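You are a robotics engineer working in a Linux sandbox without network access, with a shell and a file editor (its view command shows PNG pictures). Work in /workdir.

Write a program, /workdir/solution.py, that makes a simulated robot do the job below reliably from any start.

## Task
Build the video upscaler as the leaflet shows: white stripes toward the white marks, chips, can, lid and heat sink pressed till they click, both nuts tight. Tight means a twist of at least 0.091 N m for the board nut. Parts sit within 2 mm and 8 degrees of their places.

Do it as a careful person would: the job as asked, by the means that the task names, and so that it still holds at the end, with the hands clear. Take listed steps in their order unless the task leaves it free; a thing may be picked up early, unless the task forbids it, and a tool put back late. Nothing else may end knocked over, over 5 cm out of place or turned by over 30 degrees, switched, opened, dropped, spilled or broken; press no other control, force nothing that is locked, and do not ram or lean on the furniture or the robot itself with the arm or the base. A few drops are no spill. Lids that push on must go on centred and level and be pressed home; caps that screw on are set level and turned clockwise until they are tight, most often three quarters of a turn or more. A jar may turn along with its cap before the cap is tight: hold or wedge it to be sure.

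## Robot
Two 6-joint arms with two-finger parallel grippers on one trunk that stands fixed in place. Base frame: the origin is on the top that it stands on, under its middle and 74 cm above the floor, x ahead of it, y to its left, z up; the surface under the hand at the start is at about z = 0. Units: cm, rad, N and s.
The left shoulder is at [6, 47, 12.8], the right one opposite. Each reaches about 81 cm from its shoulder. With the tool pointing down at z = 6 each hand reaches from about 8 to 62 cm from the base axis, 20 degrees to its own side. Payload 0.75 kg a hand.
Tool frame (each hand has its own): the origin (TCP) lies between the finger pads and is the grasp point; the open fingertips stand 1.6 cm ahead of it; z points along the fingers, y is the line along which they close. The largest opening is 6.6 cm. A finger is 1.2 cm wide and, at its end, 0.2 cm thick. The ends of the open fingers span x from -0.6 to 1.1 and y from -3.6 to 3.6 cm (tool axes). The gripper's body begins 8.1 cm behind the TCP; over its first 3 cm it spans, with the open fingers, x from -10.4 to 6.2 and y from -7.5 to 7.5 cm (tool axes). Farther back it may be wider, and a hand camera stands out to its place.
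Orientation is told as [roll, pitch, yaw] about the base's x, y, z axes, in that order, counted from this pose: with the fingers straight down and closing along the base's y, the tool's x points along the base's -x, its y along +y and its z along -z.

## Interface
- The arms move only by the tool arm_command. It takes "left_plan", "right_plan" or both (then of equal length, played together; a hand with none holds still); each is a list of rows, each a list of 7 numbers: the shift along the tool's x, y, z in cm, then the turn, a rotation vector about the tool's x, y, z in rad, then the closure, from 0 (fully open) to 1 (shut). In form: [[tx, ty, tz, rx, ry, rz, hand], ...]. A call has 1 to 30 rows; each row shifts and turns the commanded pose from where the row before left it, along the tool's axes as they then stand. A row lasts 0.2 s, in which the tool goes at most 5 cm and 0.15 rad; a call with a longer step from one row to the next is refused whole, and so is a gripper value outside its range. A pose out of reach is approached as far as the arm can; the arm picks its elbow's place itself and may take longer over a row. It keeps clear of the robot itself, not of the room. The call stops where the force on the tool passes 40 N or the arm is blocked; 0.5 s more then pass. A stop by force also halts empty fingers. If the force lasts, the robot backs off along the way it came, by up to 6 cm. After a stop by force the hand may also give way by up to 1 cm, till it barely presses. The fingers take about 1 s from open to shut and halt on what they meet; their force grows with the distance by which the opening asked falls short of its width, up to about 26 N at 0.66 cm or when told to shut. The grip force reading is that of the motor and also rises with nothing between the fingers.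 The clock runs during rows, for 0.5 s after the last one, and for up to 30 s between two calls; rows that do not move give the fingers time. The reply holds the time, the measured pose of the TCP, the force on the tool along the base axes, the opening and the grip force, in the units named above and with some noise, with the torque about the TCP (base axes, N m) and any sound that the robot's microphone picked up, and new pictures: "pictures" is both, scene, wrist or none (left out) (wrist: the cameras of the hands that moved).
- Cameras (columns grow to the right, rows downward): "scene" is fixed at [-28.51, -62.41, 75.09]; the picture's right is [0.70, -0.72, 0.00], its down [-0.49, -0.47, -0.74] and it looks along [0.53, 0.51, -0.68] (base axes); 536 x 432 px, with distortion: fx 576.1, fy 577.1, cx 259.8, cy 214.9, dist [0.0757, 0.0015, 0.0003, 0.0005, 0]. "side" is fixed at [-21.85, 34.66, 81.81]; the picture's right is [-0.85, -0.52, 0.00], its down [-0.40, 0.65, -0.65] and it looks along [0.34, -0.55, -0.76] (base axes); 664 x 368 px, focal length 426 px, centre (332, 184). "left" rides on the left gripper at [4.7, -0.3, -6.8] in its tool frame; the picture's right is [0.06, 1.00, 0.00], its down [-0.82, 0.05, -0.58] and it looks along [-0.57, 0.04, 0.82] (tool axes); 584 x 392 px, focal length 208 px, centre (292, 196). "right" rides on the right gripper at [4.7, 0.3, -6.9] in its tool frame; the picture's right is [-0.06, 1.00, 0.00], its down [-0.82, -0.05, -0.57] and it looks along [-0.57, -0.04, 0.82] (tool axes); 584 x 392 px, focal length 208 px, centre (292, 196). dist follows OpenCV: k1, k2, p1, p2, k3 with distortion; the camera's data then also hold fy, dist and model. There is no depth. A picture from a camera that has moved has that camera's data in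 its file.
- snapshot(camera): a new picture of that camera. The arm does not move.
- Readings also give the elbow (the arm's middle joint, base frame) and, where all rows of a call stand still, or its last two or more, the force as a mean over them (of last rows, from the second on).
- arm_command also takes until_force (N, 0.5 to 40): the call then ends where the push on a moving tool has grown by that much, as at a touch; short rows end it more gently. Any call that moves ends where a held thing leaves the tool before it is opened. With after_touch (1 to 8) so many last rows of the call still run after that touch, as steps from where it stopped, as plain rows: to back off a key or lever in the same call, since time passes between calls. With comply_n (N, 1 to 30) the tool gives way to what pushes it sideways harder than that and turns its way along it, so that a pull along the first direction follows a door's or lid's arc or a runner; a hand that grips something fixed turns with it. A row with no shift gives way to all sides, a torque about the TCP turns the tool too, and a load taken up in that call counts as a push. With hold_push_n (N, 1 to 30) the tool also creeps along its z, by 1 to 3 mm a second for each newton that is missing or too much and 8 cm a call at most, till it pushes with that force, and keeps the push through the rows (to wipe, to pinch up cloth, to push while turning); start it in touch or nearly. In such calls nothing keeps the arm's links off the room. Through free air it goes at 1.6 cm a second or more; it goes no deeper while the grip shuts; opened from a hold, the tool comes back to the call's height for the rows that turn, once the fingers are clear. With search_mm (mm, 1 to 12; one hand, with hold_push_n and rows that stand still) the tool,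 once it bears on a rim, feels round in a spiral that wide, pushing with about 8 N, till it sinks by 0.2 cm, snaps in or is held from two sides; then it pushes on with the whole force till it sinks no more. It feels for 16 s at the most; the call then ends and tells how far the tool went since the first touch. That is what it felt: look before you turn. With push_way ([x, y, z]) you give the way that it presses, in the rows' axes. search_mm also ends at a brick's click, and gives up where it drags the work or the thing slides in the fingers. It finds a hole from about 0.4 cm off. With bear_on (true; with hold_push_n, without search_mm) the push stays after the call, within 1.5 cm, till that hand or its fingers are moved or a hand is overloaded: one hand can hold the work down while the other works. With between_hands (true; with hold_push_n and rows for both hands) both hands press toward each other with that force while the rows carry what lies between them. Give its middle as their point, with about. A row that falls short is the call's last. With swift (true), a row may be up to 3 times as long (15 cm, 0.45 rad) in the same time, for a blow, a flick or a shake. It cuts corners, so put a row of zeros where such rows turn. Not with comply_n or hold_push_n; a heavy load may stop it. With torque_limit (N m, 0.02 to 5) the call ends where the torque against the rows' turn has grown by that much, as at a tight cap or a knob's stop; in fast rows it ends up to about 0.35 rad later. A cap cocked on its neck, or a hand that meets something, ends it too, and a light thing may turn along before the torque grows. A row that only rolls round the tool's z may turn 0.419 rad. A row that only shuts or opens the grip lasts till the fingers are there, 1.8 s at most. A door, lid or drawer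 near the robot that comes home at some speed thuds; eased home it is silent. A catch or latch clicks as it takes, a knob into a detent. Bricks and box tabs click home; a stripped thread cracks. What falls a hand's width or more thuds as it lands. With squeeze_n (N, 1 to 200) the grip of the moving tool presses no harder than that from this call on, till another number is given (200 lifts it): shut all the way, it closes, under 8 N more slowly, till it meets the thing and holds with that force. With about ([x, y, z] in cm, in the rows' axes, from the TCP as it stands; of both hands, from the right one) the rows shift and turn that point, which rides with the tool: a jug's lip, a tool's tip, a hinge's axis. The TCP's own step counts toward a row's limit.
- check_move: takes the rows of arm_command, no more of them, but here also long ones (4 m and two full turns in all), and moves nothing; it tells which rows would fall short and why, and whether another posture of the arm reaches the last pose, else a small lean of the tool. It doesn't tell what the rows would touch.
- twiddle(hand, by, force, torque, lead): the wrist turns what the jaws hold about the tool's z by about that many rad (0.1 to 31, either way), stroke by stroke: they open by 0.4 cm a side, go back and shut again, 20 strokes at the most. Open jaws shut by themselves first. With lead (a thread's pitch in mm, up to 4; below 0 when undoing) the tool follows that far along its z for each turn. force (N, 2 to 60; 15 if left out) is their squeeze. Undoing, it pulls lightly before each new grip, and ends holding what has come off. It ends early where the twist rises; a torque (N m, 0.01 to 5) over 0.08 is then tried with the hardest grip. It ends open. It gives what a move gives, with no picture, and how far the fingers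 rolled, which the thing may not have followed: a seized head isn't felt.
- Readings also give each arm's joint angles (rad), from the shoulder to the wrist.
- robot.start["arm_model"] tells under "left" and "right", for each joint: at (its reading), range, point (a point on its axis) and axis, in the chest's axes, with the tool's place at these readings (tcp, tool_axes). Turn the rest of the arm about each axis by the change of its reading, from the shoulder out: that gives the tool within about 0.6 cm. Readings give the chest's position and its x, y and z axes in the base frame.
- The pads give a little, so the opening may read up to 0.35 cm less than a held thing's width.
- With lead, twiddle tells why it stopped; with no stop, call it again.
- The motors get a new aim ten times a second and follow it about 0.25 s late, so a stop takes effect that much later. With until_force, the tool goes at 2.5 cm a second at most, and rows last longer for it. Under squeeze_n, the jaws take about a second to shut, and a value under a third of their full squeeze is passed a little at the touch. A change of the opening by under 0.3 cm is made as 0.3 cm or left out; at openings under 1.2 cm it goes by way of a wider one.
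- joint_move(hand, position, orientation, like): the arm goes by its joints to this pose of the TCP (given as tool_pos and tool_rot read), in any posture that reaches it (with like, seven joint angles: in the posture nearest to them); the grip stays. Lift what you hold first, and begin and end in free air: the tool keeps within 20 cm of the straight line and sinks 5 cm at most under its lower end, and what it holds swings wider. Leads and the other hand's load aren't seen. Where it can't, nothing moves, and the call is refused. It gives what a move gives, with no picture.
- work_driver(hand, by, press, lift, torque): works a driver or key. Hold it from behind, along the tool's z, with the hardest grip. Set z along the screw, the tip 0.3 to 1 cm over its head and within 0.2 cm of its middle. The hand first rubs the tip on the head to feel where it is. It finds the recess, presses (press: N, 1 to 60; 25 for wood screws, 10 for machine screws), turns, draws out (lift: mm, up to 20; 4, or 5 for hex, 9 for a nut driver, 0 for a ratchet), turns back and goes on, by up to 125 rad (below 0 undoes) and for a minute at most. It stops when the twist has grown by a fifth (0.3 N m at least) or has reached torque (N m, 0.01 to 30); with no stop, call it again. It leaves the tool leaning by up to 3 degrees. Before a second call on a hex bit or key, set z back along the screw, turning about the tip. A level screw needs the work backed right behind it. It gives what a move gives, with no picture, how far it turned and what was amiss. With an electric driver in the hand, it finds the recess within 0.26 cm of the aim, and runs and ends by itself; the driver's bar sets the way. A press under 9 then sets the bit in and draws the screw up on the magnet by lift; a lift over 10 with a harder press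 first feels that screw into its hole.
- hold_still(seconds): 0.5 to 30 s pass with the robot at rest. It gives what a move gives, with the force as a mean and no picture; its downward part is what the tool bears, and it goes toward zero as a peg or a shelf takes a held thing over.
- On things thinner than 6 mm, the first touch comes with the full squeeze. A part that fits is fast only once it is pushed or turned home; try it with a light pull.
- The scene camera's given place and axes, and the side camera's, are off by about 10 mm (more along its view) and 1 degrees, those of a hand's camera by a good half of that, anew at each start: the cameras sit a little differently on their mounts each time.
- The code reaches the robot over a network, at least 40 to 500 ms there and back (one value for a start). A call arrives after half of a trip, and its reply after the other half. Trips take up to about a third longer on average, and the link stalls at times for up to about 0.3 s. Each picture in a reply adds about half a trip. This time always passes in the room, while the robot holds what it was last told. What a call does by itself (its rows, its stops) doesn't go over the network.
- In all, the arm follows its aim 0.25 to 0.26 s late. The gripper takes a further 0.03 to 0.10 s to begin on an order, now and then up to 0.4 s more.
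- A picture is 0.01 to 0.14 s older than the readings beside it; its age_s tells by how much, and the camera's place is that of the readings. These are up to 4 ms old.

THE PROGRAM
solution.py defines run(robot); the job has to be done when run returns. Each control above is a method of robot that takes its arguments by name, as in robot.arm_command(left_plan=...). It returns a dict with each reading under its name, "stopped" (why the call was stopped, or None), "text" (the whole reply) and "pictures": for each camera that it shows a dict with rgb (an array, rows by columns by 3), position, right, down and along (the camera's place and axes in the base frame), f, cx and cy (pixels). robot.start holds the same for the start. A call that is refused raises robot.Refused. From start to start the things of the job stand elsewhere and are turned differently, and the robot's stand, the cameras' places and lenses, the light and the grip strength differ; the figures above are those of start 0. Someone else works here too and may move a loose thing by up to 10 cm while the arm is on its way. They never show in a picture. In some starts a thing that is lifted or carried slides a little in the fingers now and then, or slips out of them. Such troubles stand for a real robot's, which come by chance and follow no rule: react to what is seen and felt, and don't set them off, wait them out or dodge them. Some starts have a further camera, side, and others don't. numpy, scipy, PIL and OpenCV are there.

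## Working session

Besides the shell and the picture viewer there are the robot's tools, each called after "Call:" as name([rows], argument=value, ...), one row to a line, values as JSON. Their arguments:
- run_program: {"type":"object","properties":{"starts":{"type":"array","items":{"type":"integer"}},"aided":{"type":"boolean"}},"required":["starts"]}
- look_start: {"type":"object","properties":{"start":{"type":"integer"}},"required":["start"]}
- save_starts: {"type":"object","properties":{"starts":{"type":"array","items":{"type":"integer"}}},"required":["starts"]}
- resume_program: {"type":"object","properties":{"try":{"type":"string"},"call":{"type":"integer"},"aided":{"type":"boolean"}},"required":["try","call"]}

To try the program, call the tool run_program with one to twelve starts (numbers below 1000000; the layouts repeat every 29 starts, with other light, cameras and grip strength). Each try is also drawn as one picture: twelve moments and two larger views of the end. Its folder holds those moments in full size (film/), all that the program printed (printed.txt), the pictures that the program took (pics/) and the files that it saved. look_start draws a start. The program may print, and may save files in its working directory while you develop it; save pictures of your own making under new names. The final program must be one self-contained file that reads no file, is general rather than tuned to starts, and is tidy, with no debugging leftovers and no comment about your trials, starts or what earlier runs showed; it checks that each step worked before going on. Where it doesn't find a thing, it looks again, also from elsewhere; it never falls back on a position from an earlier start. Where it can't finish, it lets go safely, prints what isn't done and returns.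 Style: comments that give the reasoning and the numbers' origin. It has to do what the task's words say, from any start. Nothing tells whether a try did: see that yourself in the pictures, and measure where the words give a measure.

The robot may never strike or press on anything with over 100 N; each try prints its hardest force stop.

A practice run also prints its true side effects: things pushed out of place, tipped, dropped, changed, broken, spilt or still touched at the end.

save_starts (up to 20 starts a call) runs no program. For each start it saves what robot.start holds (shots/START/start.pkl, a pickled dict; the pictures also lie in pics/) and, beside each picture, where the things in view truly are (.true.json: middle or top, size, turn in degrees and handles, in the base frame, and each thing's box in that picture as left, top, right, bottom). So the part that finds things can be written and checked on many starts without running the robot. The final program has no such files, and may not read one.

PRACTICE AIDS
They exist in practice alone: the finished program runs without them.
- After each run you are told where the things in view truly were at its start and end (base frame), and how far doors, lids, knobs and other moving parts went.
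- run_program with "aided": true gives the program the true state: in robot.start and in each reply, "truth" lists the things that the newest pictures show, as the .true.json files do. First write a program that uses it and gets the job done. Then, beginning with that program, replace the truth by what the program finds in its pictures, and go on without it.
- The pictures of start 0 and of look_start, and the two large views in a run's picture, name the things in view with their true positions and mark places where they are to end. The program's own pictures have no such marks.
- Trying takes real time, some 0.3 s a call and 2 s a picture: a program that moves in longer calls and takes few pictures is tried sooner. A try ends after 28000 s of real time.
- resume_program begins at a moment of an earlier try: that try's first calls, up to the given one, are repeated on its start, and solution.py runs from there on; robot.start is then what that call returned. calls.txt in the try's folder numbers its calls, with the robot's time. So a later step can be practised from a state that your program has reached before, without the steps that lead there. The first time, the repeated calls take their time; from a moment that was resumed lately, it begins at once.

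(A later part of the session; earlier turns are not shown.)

View /tmp/m.png

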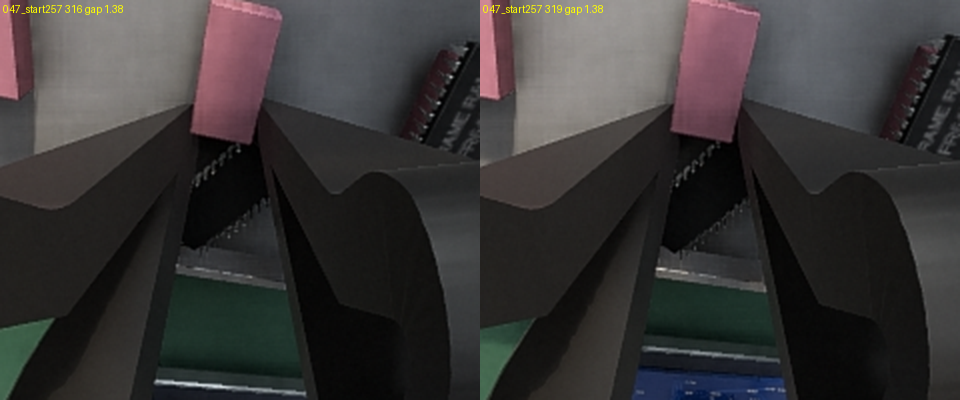

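Call:
run_program(starts=[342,343,344,345,346,347,348,349,350,351])

```text
start 342: the program ran to its end; ended at 1237 s after 972 calls; force stops 0; side effects: none; picture: runs/063_start342/film.png
truly, at the start (base frame, cm): upscaler board middle [18.9, 0.3, 1.7], turned -87.0 degrees; output board middle [10.3, -30.6, 1.1], turned -94.0 degrees; long scaler chip middle [20.1, -20.1, 1.2], turned -94.0 degrees; frame store chip middle [15.6, -18.7, 1.2], turned -94.0 degrees; frame store chip middle [11.0, -18.4, 1.2], turned -94.0 degrees; clock can middle [6.6, -17.9, 1.3], turned -94.0 degrees; shield lid middle [7.0, -23.9, 0.8], turned -94.0 degrees; heat sink middle [12.6, -24.3, 1.5], turned -94.0 degrees; board nut middle [19.8, -27.0, 1.0], turned -94.0 degrees; board nut middle [19.4, -32.2, 1.0], turned -94.0 degrees; chip tray middle [13.2, -24.6, 0.7], turned -94.0 degrees
truly, at the end (base frame, cm): upscaler board middle [18.5, 0.6, 1.7], turned -87.0 degrees; output board middle [18.7, -6.2, 2.9], turned -88.0 degrees; long scaler chip middle [22.3, 5.8, 1.9], turned -87.0 degrees; frame store chip middle [18.2, 6.8, 1.9], turned -87.0 degrees; frame store chip middle [14.2, 6.6, 1.9], turned -88.0 degrees; clock can middle [14.3, 0.8, 2.0], turned -87.0 degrees; shield lid middle [18.3, 0.8, 1.8], turned -87.0 degrees; heat sink middle [22.8, -0.6, 2.9], turned -87.0 degrees; board nut middle [14.4, -6.4, 3.0], turned -91.0 degrees; board nut middle [23.2, -6.0, 3.0], turned -92.0 degrees; chip tray middle [13.2, -24.6, 0.7], turned -94.0 degrees; leaflet middle [39.2, -1.7, 13.3], turned -95.0 degrees
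All parts are fitted.

start 343: the program ran to its end; ended at 1417 s after 1021 calls; force stops 0; side effects: none; picture: runs/063_start343/film.png
truly, at the start (base frame, cm): upscaler board middle [18.5, 1.4, 1.7], turned -126.0 degrees; output board middle [9.0, -30.9, 1.1], turned -88.0 degrees; long scaler chip middle [17.6, -19.4, 1.2], turned -88.0 degrees; frame store chip middle [13.0, -18.6, 1.2], turned -88.0 degrees; frame store chip middle [8.4, -18.7, 1.2], turned -88.0 degrees; clock can middle [4.0, -18.6, 1.3], turned -88.0 degrees; shield lid middle [5.0, -24.6, 0.8], turned -88.0 degrees; heat sink middle [10.6, -24.4, 1.5], turned -88.0 degrees; board nut middle [18.0, -26.4, 1.0], turned -88.0 degrees; board nut middle [18.2, -31.6, 1.0], turned -88.0 degrees; chip tray middle [11.2, -24.6, 0.7], turned -88.0 degrees; leaflet middle [42.5, -5.5, 13.3], turned -93.0 degrees
truly, at the end (base frame, cm): upscaler board middle [19.3, 1.3, 1.7], turned -125.0 degrees; output board middle [15.4, -4.1, 2.9], turned -126.0 degrees; long scaler chip middle [25.4, 3.1, 1.9], turned -126.0 degrees; frame store chip middle [19.6, 8.7, 1.9], turned -126.0 degrees; frame store chip middle [22.9, 6.4, 1.9], turned -126.0 degrees; clock can middle [16.1, 4.1, 2.0], turned -126.0 degrees; shield lid middle [19.2, 1.6, 1.8], turned -125.0 degrees; heat sink middle [21.9, -2.2, 2.9], turned -126.0 degrees; board nut middle [11.7, -1.6, 3.0], turned -149.0 degrees; board nut middle [18.9, -6.7, 3.0], turned -144.0 degrees; chip tray middle [11.2, -24.8, 0.7], turned -89.0 degrees; leaflet middle [42.5, -5.5, 13.3], turned -93.0 degrees
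All parts are fitted.

start 344: the program ran to its end; ended at 1319 s after 1071 calls; force stops 0; side effects: none; picture: runs/063_start344/film.png
truly, at the start (base frame, cm): upscaler board middle [15.0, -0.2, 1.7], turned -97.0 degrees; output board middle [11.0, -31.5, 1.1], turned -98.0 degrees; long scaler chip middle [21.4, -21.7, 1.2], turned -98.0 degrees; frame store chip middle [17.0, -20.0, 1.2], turned -98.0 degrees; frame store chip middle [12.4, -19.4, 1.2], turned -98.0 degrees; clock can middle [8.1, -18.6, 1.3], turned -98.0 degrees; shield lid middle [8.1, -24.6, 0.8], turned -98.0 degrees; heat sink middle [13.6, -25.4, 1.5], turned -98.0 degrees; board nut middle [20.6, -28.6, 1.0], turned -98.0 degrees; board nut middle [19.9, -33.8, 1.0], turned -98.0 degrees; chip tray middle [14.2, -25.7, 0.7], turned -98.0 degrees
truly, at the end (base frame, cm): upscaler board middle [16.6, -0.4, 1.7], turned -93.0 degrees; output board middle [16.2, -7.1, 2.9], turned -93.0 degrees; long scaler chip middle [20.9, 4.4, 1.9], turned -93.0 degrees; frame store chip middle [17.0, 5.8, 1.9], turned -94.0 degrees; frame store chip middle [13.0, 6.0, 1.9], turned -93.0 degrees; clock can middle [12.5, 0.2, 2.0], turned -93.0 degrees; shield lid middle [16.5, -0.2, 1.8], turned -93.0 degrees; heat sink middle [20.8, -2.0, 2.9], turned -93.0 degrees; board nut middle [20.6, -7.4, 3.0], turned -97.0 degrees; board nut middle [11.9, -6.9, 3.0], turned -91.0 degrees; chip tray middle [14.2, -25.7, 0.7], turned -98.0 degrees; leaflet middle [40.0, 0.2, 13.3], turned -89.0 degrees
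Trouble: stopped in row 6 (right hand): the held thing left the tool; the commanded pose is now the measured one
All parts are fitted.

start 345: the program ran to its end; ended at 1316 s after 934 calls; force stops 0; side effects: none; picture: runs/063_start345/film.png
truly, at the start (base frame, cm): upscaler board middle [15.5, -0.9, 1.7], turned -83.0 degrees; output board middle [9.8, -31.2, 1.1], turned -86.0 degrees; long scaler chip middle [17.9, -19.4, 1.2], turned -86.0 degrees; frame store chip middle [13.3, -18.7, 1.2], turned -86.0 degrees; frame store chip middle [8.7, -19.0, 1.2], turned -86.0 degrees; clock can middle [4.3, -19.1, 1.3], turned -86.0 degrees; shield lid middle [5.5, -25.1, 0.8], turned -86.0 degrees; heat sink middle [11.1, -24.7, 1.5], turned -86.0 degrees; board nut middle [18.6, -26.3, 1.0], turned -86.0 degrees; board nut middle [19.0, -31.5, 1.0], turned -86.0 degrees; chip tray middle [11.7, -24.8, 0.7], turned -86.0 degrees; leaflet middle [41.0, -2.3, 13.3], turned -77.0 degrees
truly, at the end (base frame, cm): upscaler board middle [15.4, -0.8, 1.7], turned -84.0 degrees; output board middle [16.2, -7.4, 2.9], turned -84.0 degrees; long scaler chip middle [18.9, 4.6, 1.9], turned -84.0 degrees; frame store chip middle [14.8, 5.4, 1.9], turned -84.0 degrees; frame store chip middle [10.8, 4.9, 1.9], turned -84.0 degrees; clock can middle [11.2, -0.9, 2.0], turned -84.0 degrees; shield lid middle [15.2, -0.6, 1.8], turned -84.0 degrees; heat sink middle [19.8, -1.7, 2.9], turned -83.0 degrees; board nut middle [11.8, -8.0, 3.0], turned -92.0 degrees; board nut middle [20.6, -7.0, 3.0], turned -90.0 degrees; chip tray middle [11.7, -24.8, 0.7], turned -86.0 degrees; leaflet middle [41.0, -2.3, 13.3], turned -77.0 degrees
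All parts are fitted.

start 346: the program ran to its end; ended at 1055 s after 656 calls; force stops 0; side effects: none; picture: runs/063_start346/film.png
truly, at the start (base frame, cm): upscaler board middle [13.7, 7.4, 1.7], turned -85.0 degrees; output board middle [6.1, -27.8, 1.1], turned -84.0 degrees; long scaler chip middle [13.9, -15.8, 1.2], turned -84.0 degrees; frame store chip middle [9.2, -15.2, 1.2], turned -84.0 degrees; frame store chip middle [4.7, -15.7, 1.2], turned -84.0 degrees; clock can middle [0.3, -16.0, 1.3], turned -84.0 degrees; shield lid middle [1.7, -21.8, 0.8], turned -84.0 degrees; heat sink middle [7.3, -21.3, 1.5], turned -84.0 degrees; board nut middle [14.8, -22.7, 1.0], turned -84.0 degrees; board nut middle [15.4, -27.9, 1.0], turned -84.0 degrees; chip tray middle [7.9, -21.4, 0.7], turned -84.0 degrees
truly, at the end (base frame, cm): upscaler board middle [17.0, 1.5, 1.7], turned -82.0 degrees; output board middle [7.9, -28.0, 1.1], turned -82.0 degrees; long scaler chip middle [20.2, 7.0, 1.9], turned -82.0 degrees; frame store chip middle [16.1, 7.6, 1.9], turned -82.0 degrees; frame store chip middle [12.2, 7.0, 1.9], turned -82.0 degrees; clock can middle [12.8, 1.3, 2.0], turned -81.0 degrees; shield lid middle [17.1, -12.4, 1.3], turned -171.0 degrees; heat sink middle [8.7, -21.2, 1.5], turned -76.0 degrees; board nut middle [16.4, -22.6, 1.0], turned -82.0 degrees; board nut middle [17.1, -27.7, 1.0], turned -82.0 degrees; chip tray middle [9.3, -21.6, 0.7], turned -81.0 degrees; leaflet middle [36.5, 4.4, 13.3], turned -96.0 degrees
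Trouble: stopped in row 13 (right hand): the held thing left the tool; the commanded pose is now the measured one
Trouble: the fingers do not get hold of the stray shield lid
Trouble: the fingers do not get hold of the stray shield lid
Trouble: the fingers do not get hold of the stray shield lid
Trouble: the stray shield lid cannot be put right
Trouble: the stray shield lid cannot be put right
Trouble: the stray shield lid cannot be put right
Trouble: the stray shield lid cannot be put right
Stopped: 8 tries have failed
Not done: shield lid, heat sink, output board, board nut, board nut

start 347: the program ran to its end; ended at 1204 s after 968 calls; force stops 0; side effects: none; picture: runs/063_start347/film.png
truly, at the start (base frame, cm): upscaler board middle [18.3, 5.1, 1.7], turned -110.0 degrees; output board middle [8.5, -30.4, 1.1], turned -107.0 degrees; long scaler chip middle [20.3, -22.3, 1.2], turned -107.0 degrees; frame store chip middle [16.2, -20.0, 1.2], turned -107.0 degrees; frame store chip middle [11.8, -18.7, 1.2], turned -107.0 degrees; clock can middle [7.7, -17.2, 1.3], turned -107.0 degrees; shield lid middle [6.7, -23.2, 0.8], turned -107.0 degrees; heat sink middle [12.1, -24.8, 1.5], turned -107.0 degrees; board nut middle [18.5, -29.0, 1.0], turned -107.0 degrees; board nut middle [17.0, -34.0, 1.0], turned -107.0 degrees; chip tray middle [12.6, -25.2, 0.7], turned -107.0 degrees
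truly, at the end (base frame, cm): upscaler board middle [18.6, 5.0, 1.7], turned -110.0 degrees; output board middle [16.3, -1.3, 2.9], turned -110.0 degrees; long scaler chip middle [24.0, 8.4, 1.9], turned -110.0 degrees; frame store chip middle [20.7, 10.9, 1.9], turned -110.0 degrees; frame store chip middle [16.9, 12.2, 1.9], turned -110.0 degrees; clock can middle [14.8, 6.8, 2.0], turned -110.0 degrees; shield lid middle [18.5, 5.3, 1.8], turned -110.0 degrees; heat sink middle [22.1, 2.3, 2.9], turned -109.0 degrees; board nut middle [12.1, 0.1, 3.0], turned -127.0 degrees; board nut middle [20.4, -2.9, 3.0], turned -127.0 degrees; chip tray middle [12.6, -25.2, 0.7], turned -107.0 degrees; leaflet middle [42.2, -2.7, 13.3], turned -97.0 degrees
All parts are fitted.

start 348: the program ran to its end; ended at 1239 s after 1016 calls; force stops 0; side effects: none; picture: runs/063_start348/film.png
truly, at the start (base frame, cm): upscaler board middle [17.9, 5.4, 1.7], turned -117.0 degrees; output board middle [7.8, -30.8, 1.1], turned -103.0 degrees; long scaler chip middle [19.2, -22.0, 1.2], turned -103.0 degrees; frame store chip middle [15.0, -20.0, 1.2], turned -103.0 degrees; frame store chip middle [10.5, -18.9, 1.2], turned -103.0 degrees; clock can middle [6.3, -17.7, 1.3], turned -103.0 degrees; shield lid middle [5.6, -23.7, 0.8], turned -103.0 degrees; heat sink middle [11.1, -25.0, 1.5], turned -103.0 degrees; board nut middle [17.8, -28.9, 1.0], turned -103.0 degrees; board nut middle [16.6, -33.9, 1.0], turned -103.0 degrees; chip tray middle [11.6, -25.4, 0.7], turned -103.0 degrees; leaflet middle [40.8, -3.0, 13.3], turned -91.0 degrees
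truly, at the end (base frame, cm): upscaler board middle [18.2, 5.5, 1.7], turned -116.0 degrees; output board middle [15.1, -0.6, 2.9], turned -117.0 degrees; long scaler chip middle [24.0, 8.2, 1.9], turned -116.0 degrees; frame store chip middle [20.9, 11.0, 1.9], turned -116.0 degrees; frame store chip middle [17.3, 12.8, 1.9], turned -116.0 degrees; clock can middle [14.6, 7.7, 2.0], turned -116.0 degrees; shield lid middle [18.1, 5.7, 1.8], turned -116.0 degrees; heat sink middle [21.3, 2.3, 2.9], turned -116.0 degrees; board nut middle [11.2, 1.3, 3.0], turned -134.0 degrees; board nut middle [19.1, -2.6, 3.0], turned -123.0 degrees; chip tray middle [11.6, -25.4, 0.7], turned -103.0 degrees; leaflet middle [40.8, -3.0, 13.3], turned -91.0 degrees
All parts are fitted.

start 349: the program ran to its end; ended at 1333 s after 1011 calls; force stops 0; side effects: none; picture: runs/063_start349/film.png
truly, at the start (base frame, cm): upscaler board middle [17.3, 3.8, 1.7], turned -73.0 degrees; output board middle [10.4, -31.8, 1.1], turned -96.0 degrees; long scaler chip middle [20.4, -21.6, 1.2], turned -96.0 degrees; frame store chip middle [16.0, -20.1, 1.2], turned -96.0 degrees; frame store chip middle [11.4, -19.7, 1.2], turned -96.0 degrees; clock can middle [7.0, -19.0, 1.3], turned -96.0 degrees; shield lid middle [7.2, -25.1, 0.8], turned -96.0 degrees; heat sink middle [12.8, -25.6, 1.5], turned -96.0 degrees; board nut middle [20.0, -28.5, 1.0], turned -96.0 degrees; board nut middle [19.4, -33.7, 1.0], turned -96.0 degrees; chip tray middle [13.4, -25.9, 0.7], turned -96.0 degrees
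truly, at the end (base frame, cm): upscaler board middle [17.4, 3.5, 1.7], turned -74.0 degrees; output board middle [19.3, -2.9, 2.9], turned -74.0 degrees; long scaler chip middle [19.9, 9.4, 1.9], turned -74.0 degrees; frame store chip middle [15.7, 9.5, 1.9], turned -74.0 degrees; frame store chip middle [11.8, 8.4, 1.9], turned -74.0 degrees; clock can middle [13.2, 2.8, 2.0], turned -74.0 degrees; shield lid middle [17.1, 3.7, 1.8], turned -74.0 degrees; heat sink middle [21.8, 3.3, 2.9], turned -73.0 degrees; board nut middle [15.0, -4.2, 3.0], turned -72.0 degrees; board nut middle [23.5, -1.8, 3.0], turned -81.0 degrees; chip tray middle [13.4, -25.9, 0.7], turned -96.0 degrees; leaflet middle [42.0, 0.0, 13.3], turned -94.0 degrees
All parts are fitted.

start 350: the program ran to its end; ended at 1151 s after 939 calls; force stops 0; side effects: none; picture: runs/063_start350/film.png
truly, at the start (base frame, cm): upscaler board middle [18.4, -0.2, 1.7], turned -75.0 degrees; output board middle [10.6, -31.2, 1.1], turned -90.0 degrees; long scaler chip middle [19.6, -20.0, 1.2], turned -90.0 degrees; frame store chip middle [15.0, -19.0, 1.2], turned -90.0 degrees; frame store chip middle [10.4, -19.0, 1.2], turned -90.0 degrees; clock can middle [6.0, -18.8, 1.3], turned -90.0 degrees; shield lid middle [6.8, -24.8, 0.8], turned -90.0 degrees; heat sink middle [12.4, -24.8, 1.5], turned -90.0 degrees; board nut middle [19.8, -27.0, 1.0], turned -90.0 degrees; board nut middle [19.8, -32.2, 1.0], turned -90.0 degrees; chip tray middle [13.0, -25.0, 0.7], turned -90.0 degrees; leaflet middle [39.7, -2.7, 13.3], turned -90.0 degrees
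truly, at the end (base frame, cm): upscaler board middle [18.4, 0.1, 1.7], turned -74.0 degrees; output board middle [20.1, -6.4, 2.9], turned -74.0 degrees; long scaler chip middle [20.8, 6.0, 1.9], turned -74.0 degrees; frame store chip middle [16.7, 6.1, 1.9], turned -74.0 degrees; frame store chip middle [12.8, 5.0, 1.9], turned -74.0 degrees; clock can middle [14.2, -0.6, 2.0], turned -74.0 degrees; shield lid middle [18.1, 0.3, 1.8], turned -74.0 degrees; heat sink middle [22.8, -0.1, 2.9], turned -74.0 degrees; board nut middle [16.0, -7.6, 3.0], turned -78.0 degrees; board nut middle [24.4, -5.2, 3.0], turned -76.0 degrees; chip tray middle [13.0, -25.0, 0.7], turned -90.0 degrees; leaflet middle [39.7, -2.7, 13.3], turned -90.0 degrees
All parts are fitted.

start 351: the program ran to its end; ended at 1343 s after 1029 calls; force stops 0; side effects: none; picture: runs/063_start351/film.png
truly, at the start (base frame, cm): upscaler board middle [18.8, 2.0, 1.7], turned -87.0 degrees; output board middle [12.8, -31.6, 1.1], turned -89.0 degrees; long scaler chip middle [21.6, -20.2, 1.2], turned -89.0 degrees; frame store chip middle [17.0, -19.3, 1.2], turned -89.0 degrees; frame store chip middle [12.4, -19.4, 1.2], turned -89.0 degrees; clock can middle [8.0, -19.2, 1.3], turned -89.0 degrees; shield lid middle [8.9, -25.2, 0.8], turned -89.0 degrees; heat sink middle [14.5, -25.1, 1.5], turned -89.0 degrees; board nut middle [21.9, -27.2, 1.0], turned -89.0 degrees; board nut middle [22.0, -32.4, 1.0], turned -89.0 degrees; chip tray middle [15.1, -25.3, 0.7], turned -89.0 degrees
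truly, at the end (base frame, cm): upscaler board middle [18.5, 0.5, 1.7], turned -89.0 degrees; output board middle [18.6, -6.2, 2.9], turned -89.0 degrees; long scaler chip middle [22.3, 5.6, 1.9], turned -88.0 degrees; frame store chip middle [18.3, 6.7, 1.9], turned -89.0 degrees; frame store chip middle [14.3, 6.6, 1.9], turned -89.0 degrees; clock can middle [14.3, 0.8, 2.0], turned -89.0 degrees; shield lid middle [18.3, 0.7, 1.8], turned -89.0 degrees; heat sink middle [22.7, -0.8, 2.9], turned -89.0 degrees; board nut middle [23.0, -6.2, 3.0], turned -92.0 degrees; board nut middle [14.2, -6.4, 3.0], turned -96.0 degrees; chip tray middle [15.2, -25.3, 0.7], turned -89.0 degrees; leaflet middle [41.7, -1.9, 13.3], turned -91.0 degrees
All parts are fitted.
```

```bash
cd /workdir; cmp solution.py dev/final_062.py && cmp solution.py runs/063_start351/solution.py && echo same; P=runs/063_start346/pics; ls $P/*_right.png | sed 's/.*\///' | sort -n | tail -62 | tr '\n' ' '
```

```text
same
313_right.png 315_right.png 317_right.png 320_right.png 322_right.png 324_right.png 328_right.png 331_right.png 352_right.png 355_right.png 376_right.png 405_right.png 407_right.png 409_right.png 412_right.png 414_right.png 416_right.png 418_right.png 420_right.png 440_right.png 450_right.png 453_right.png 455_right.png 457_right.png 459_right.png 461_right.png 516_right.png 519_right.png 521_right.png 523_right.png 525_right.png 527_right.png 577_right.png 579_right.png 581_right.png 583_right.png 585_right.png 587_right.png 647_right.png 649_right.png 651_right.png 653_right.png 655_right.png 657_right.png 666_right.png 668_right.png 670_right.png 672_right.png 674_right.png 676_right.png 684_right.png 686_right.png 688_right.png 691_right.png 693_right.png 695_right.png 703_right.png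 705_right.png 707_right.png 709_right.png 711_right.png 713_right.png 
```

View /workdir/runs/063_start346/film.png

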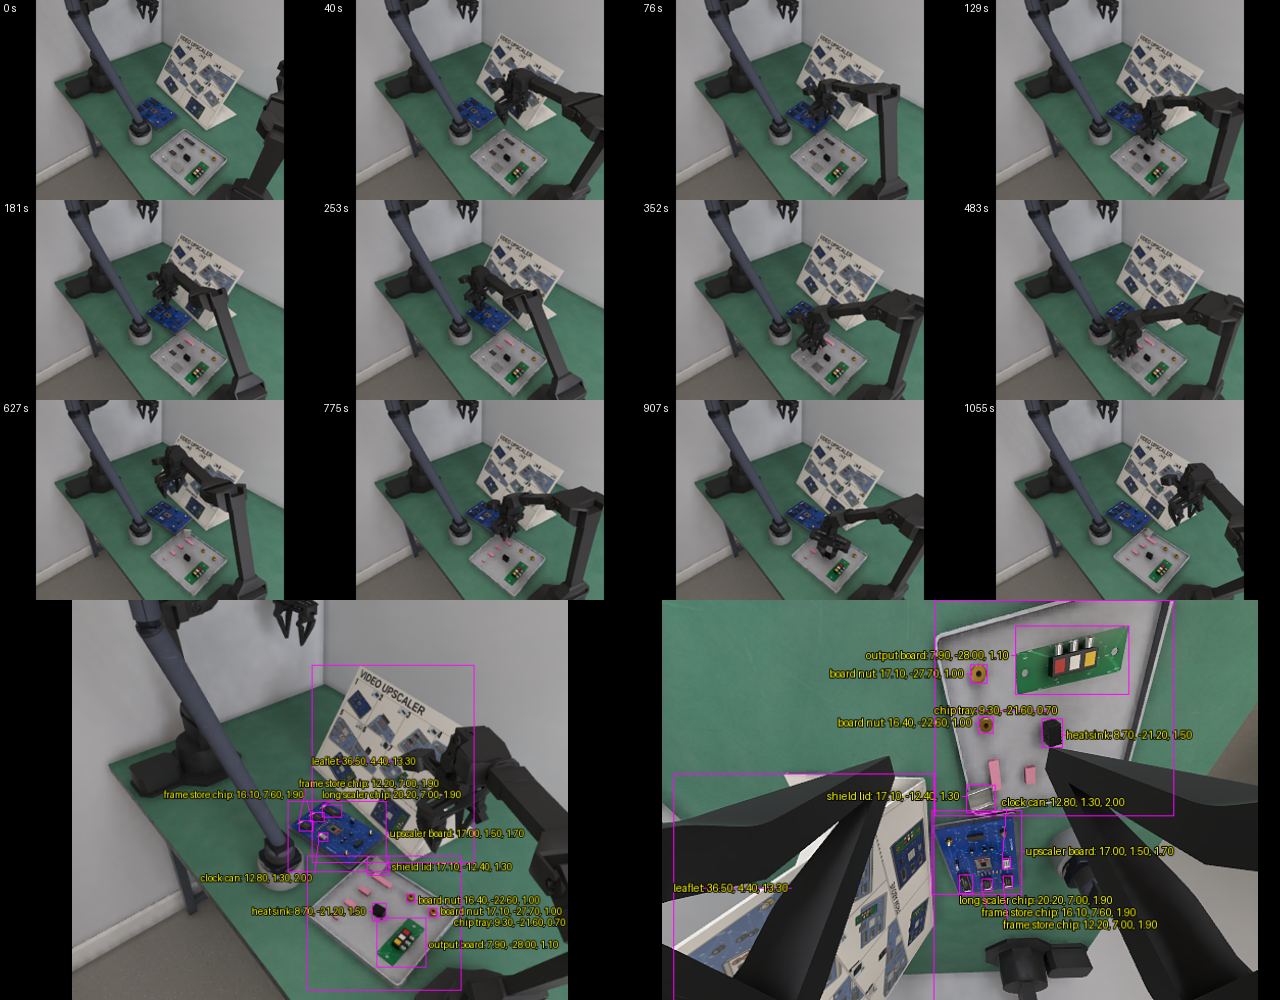

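View /workdir/runs/063_start344/film.png

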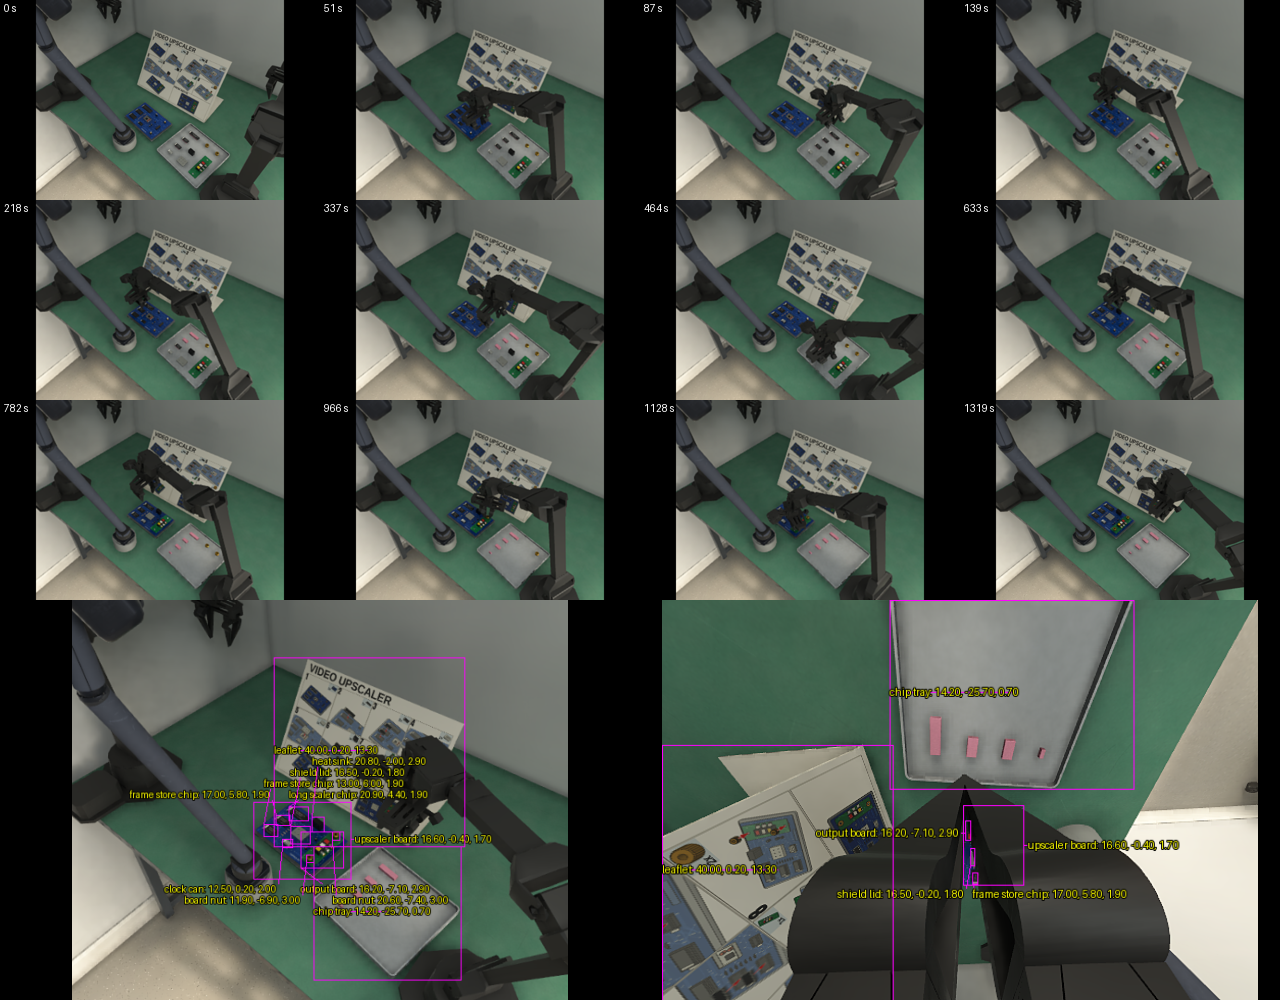

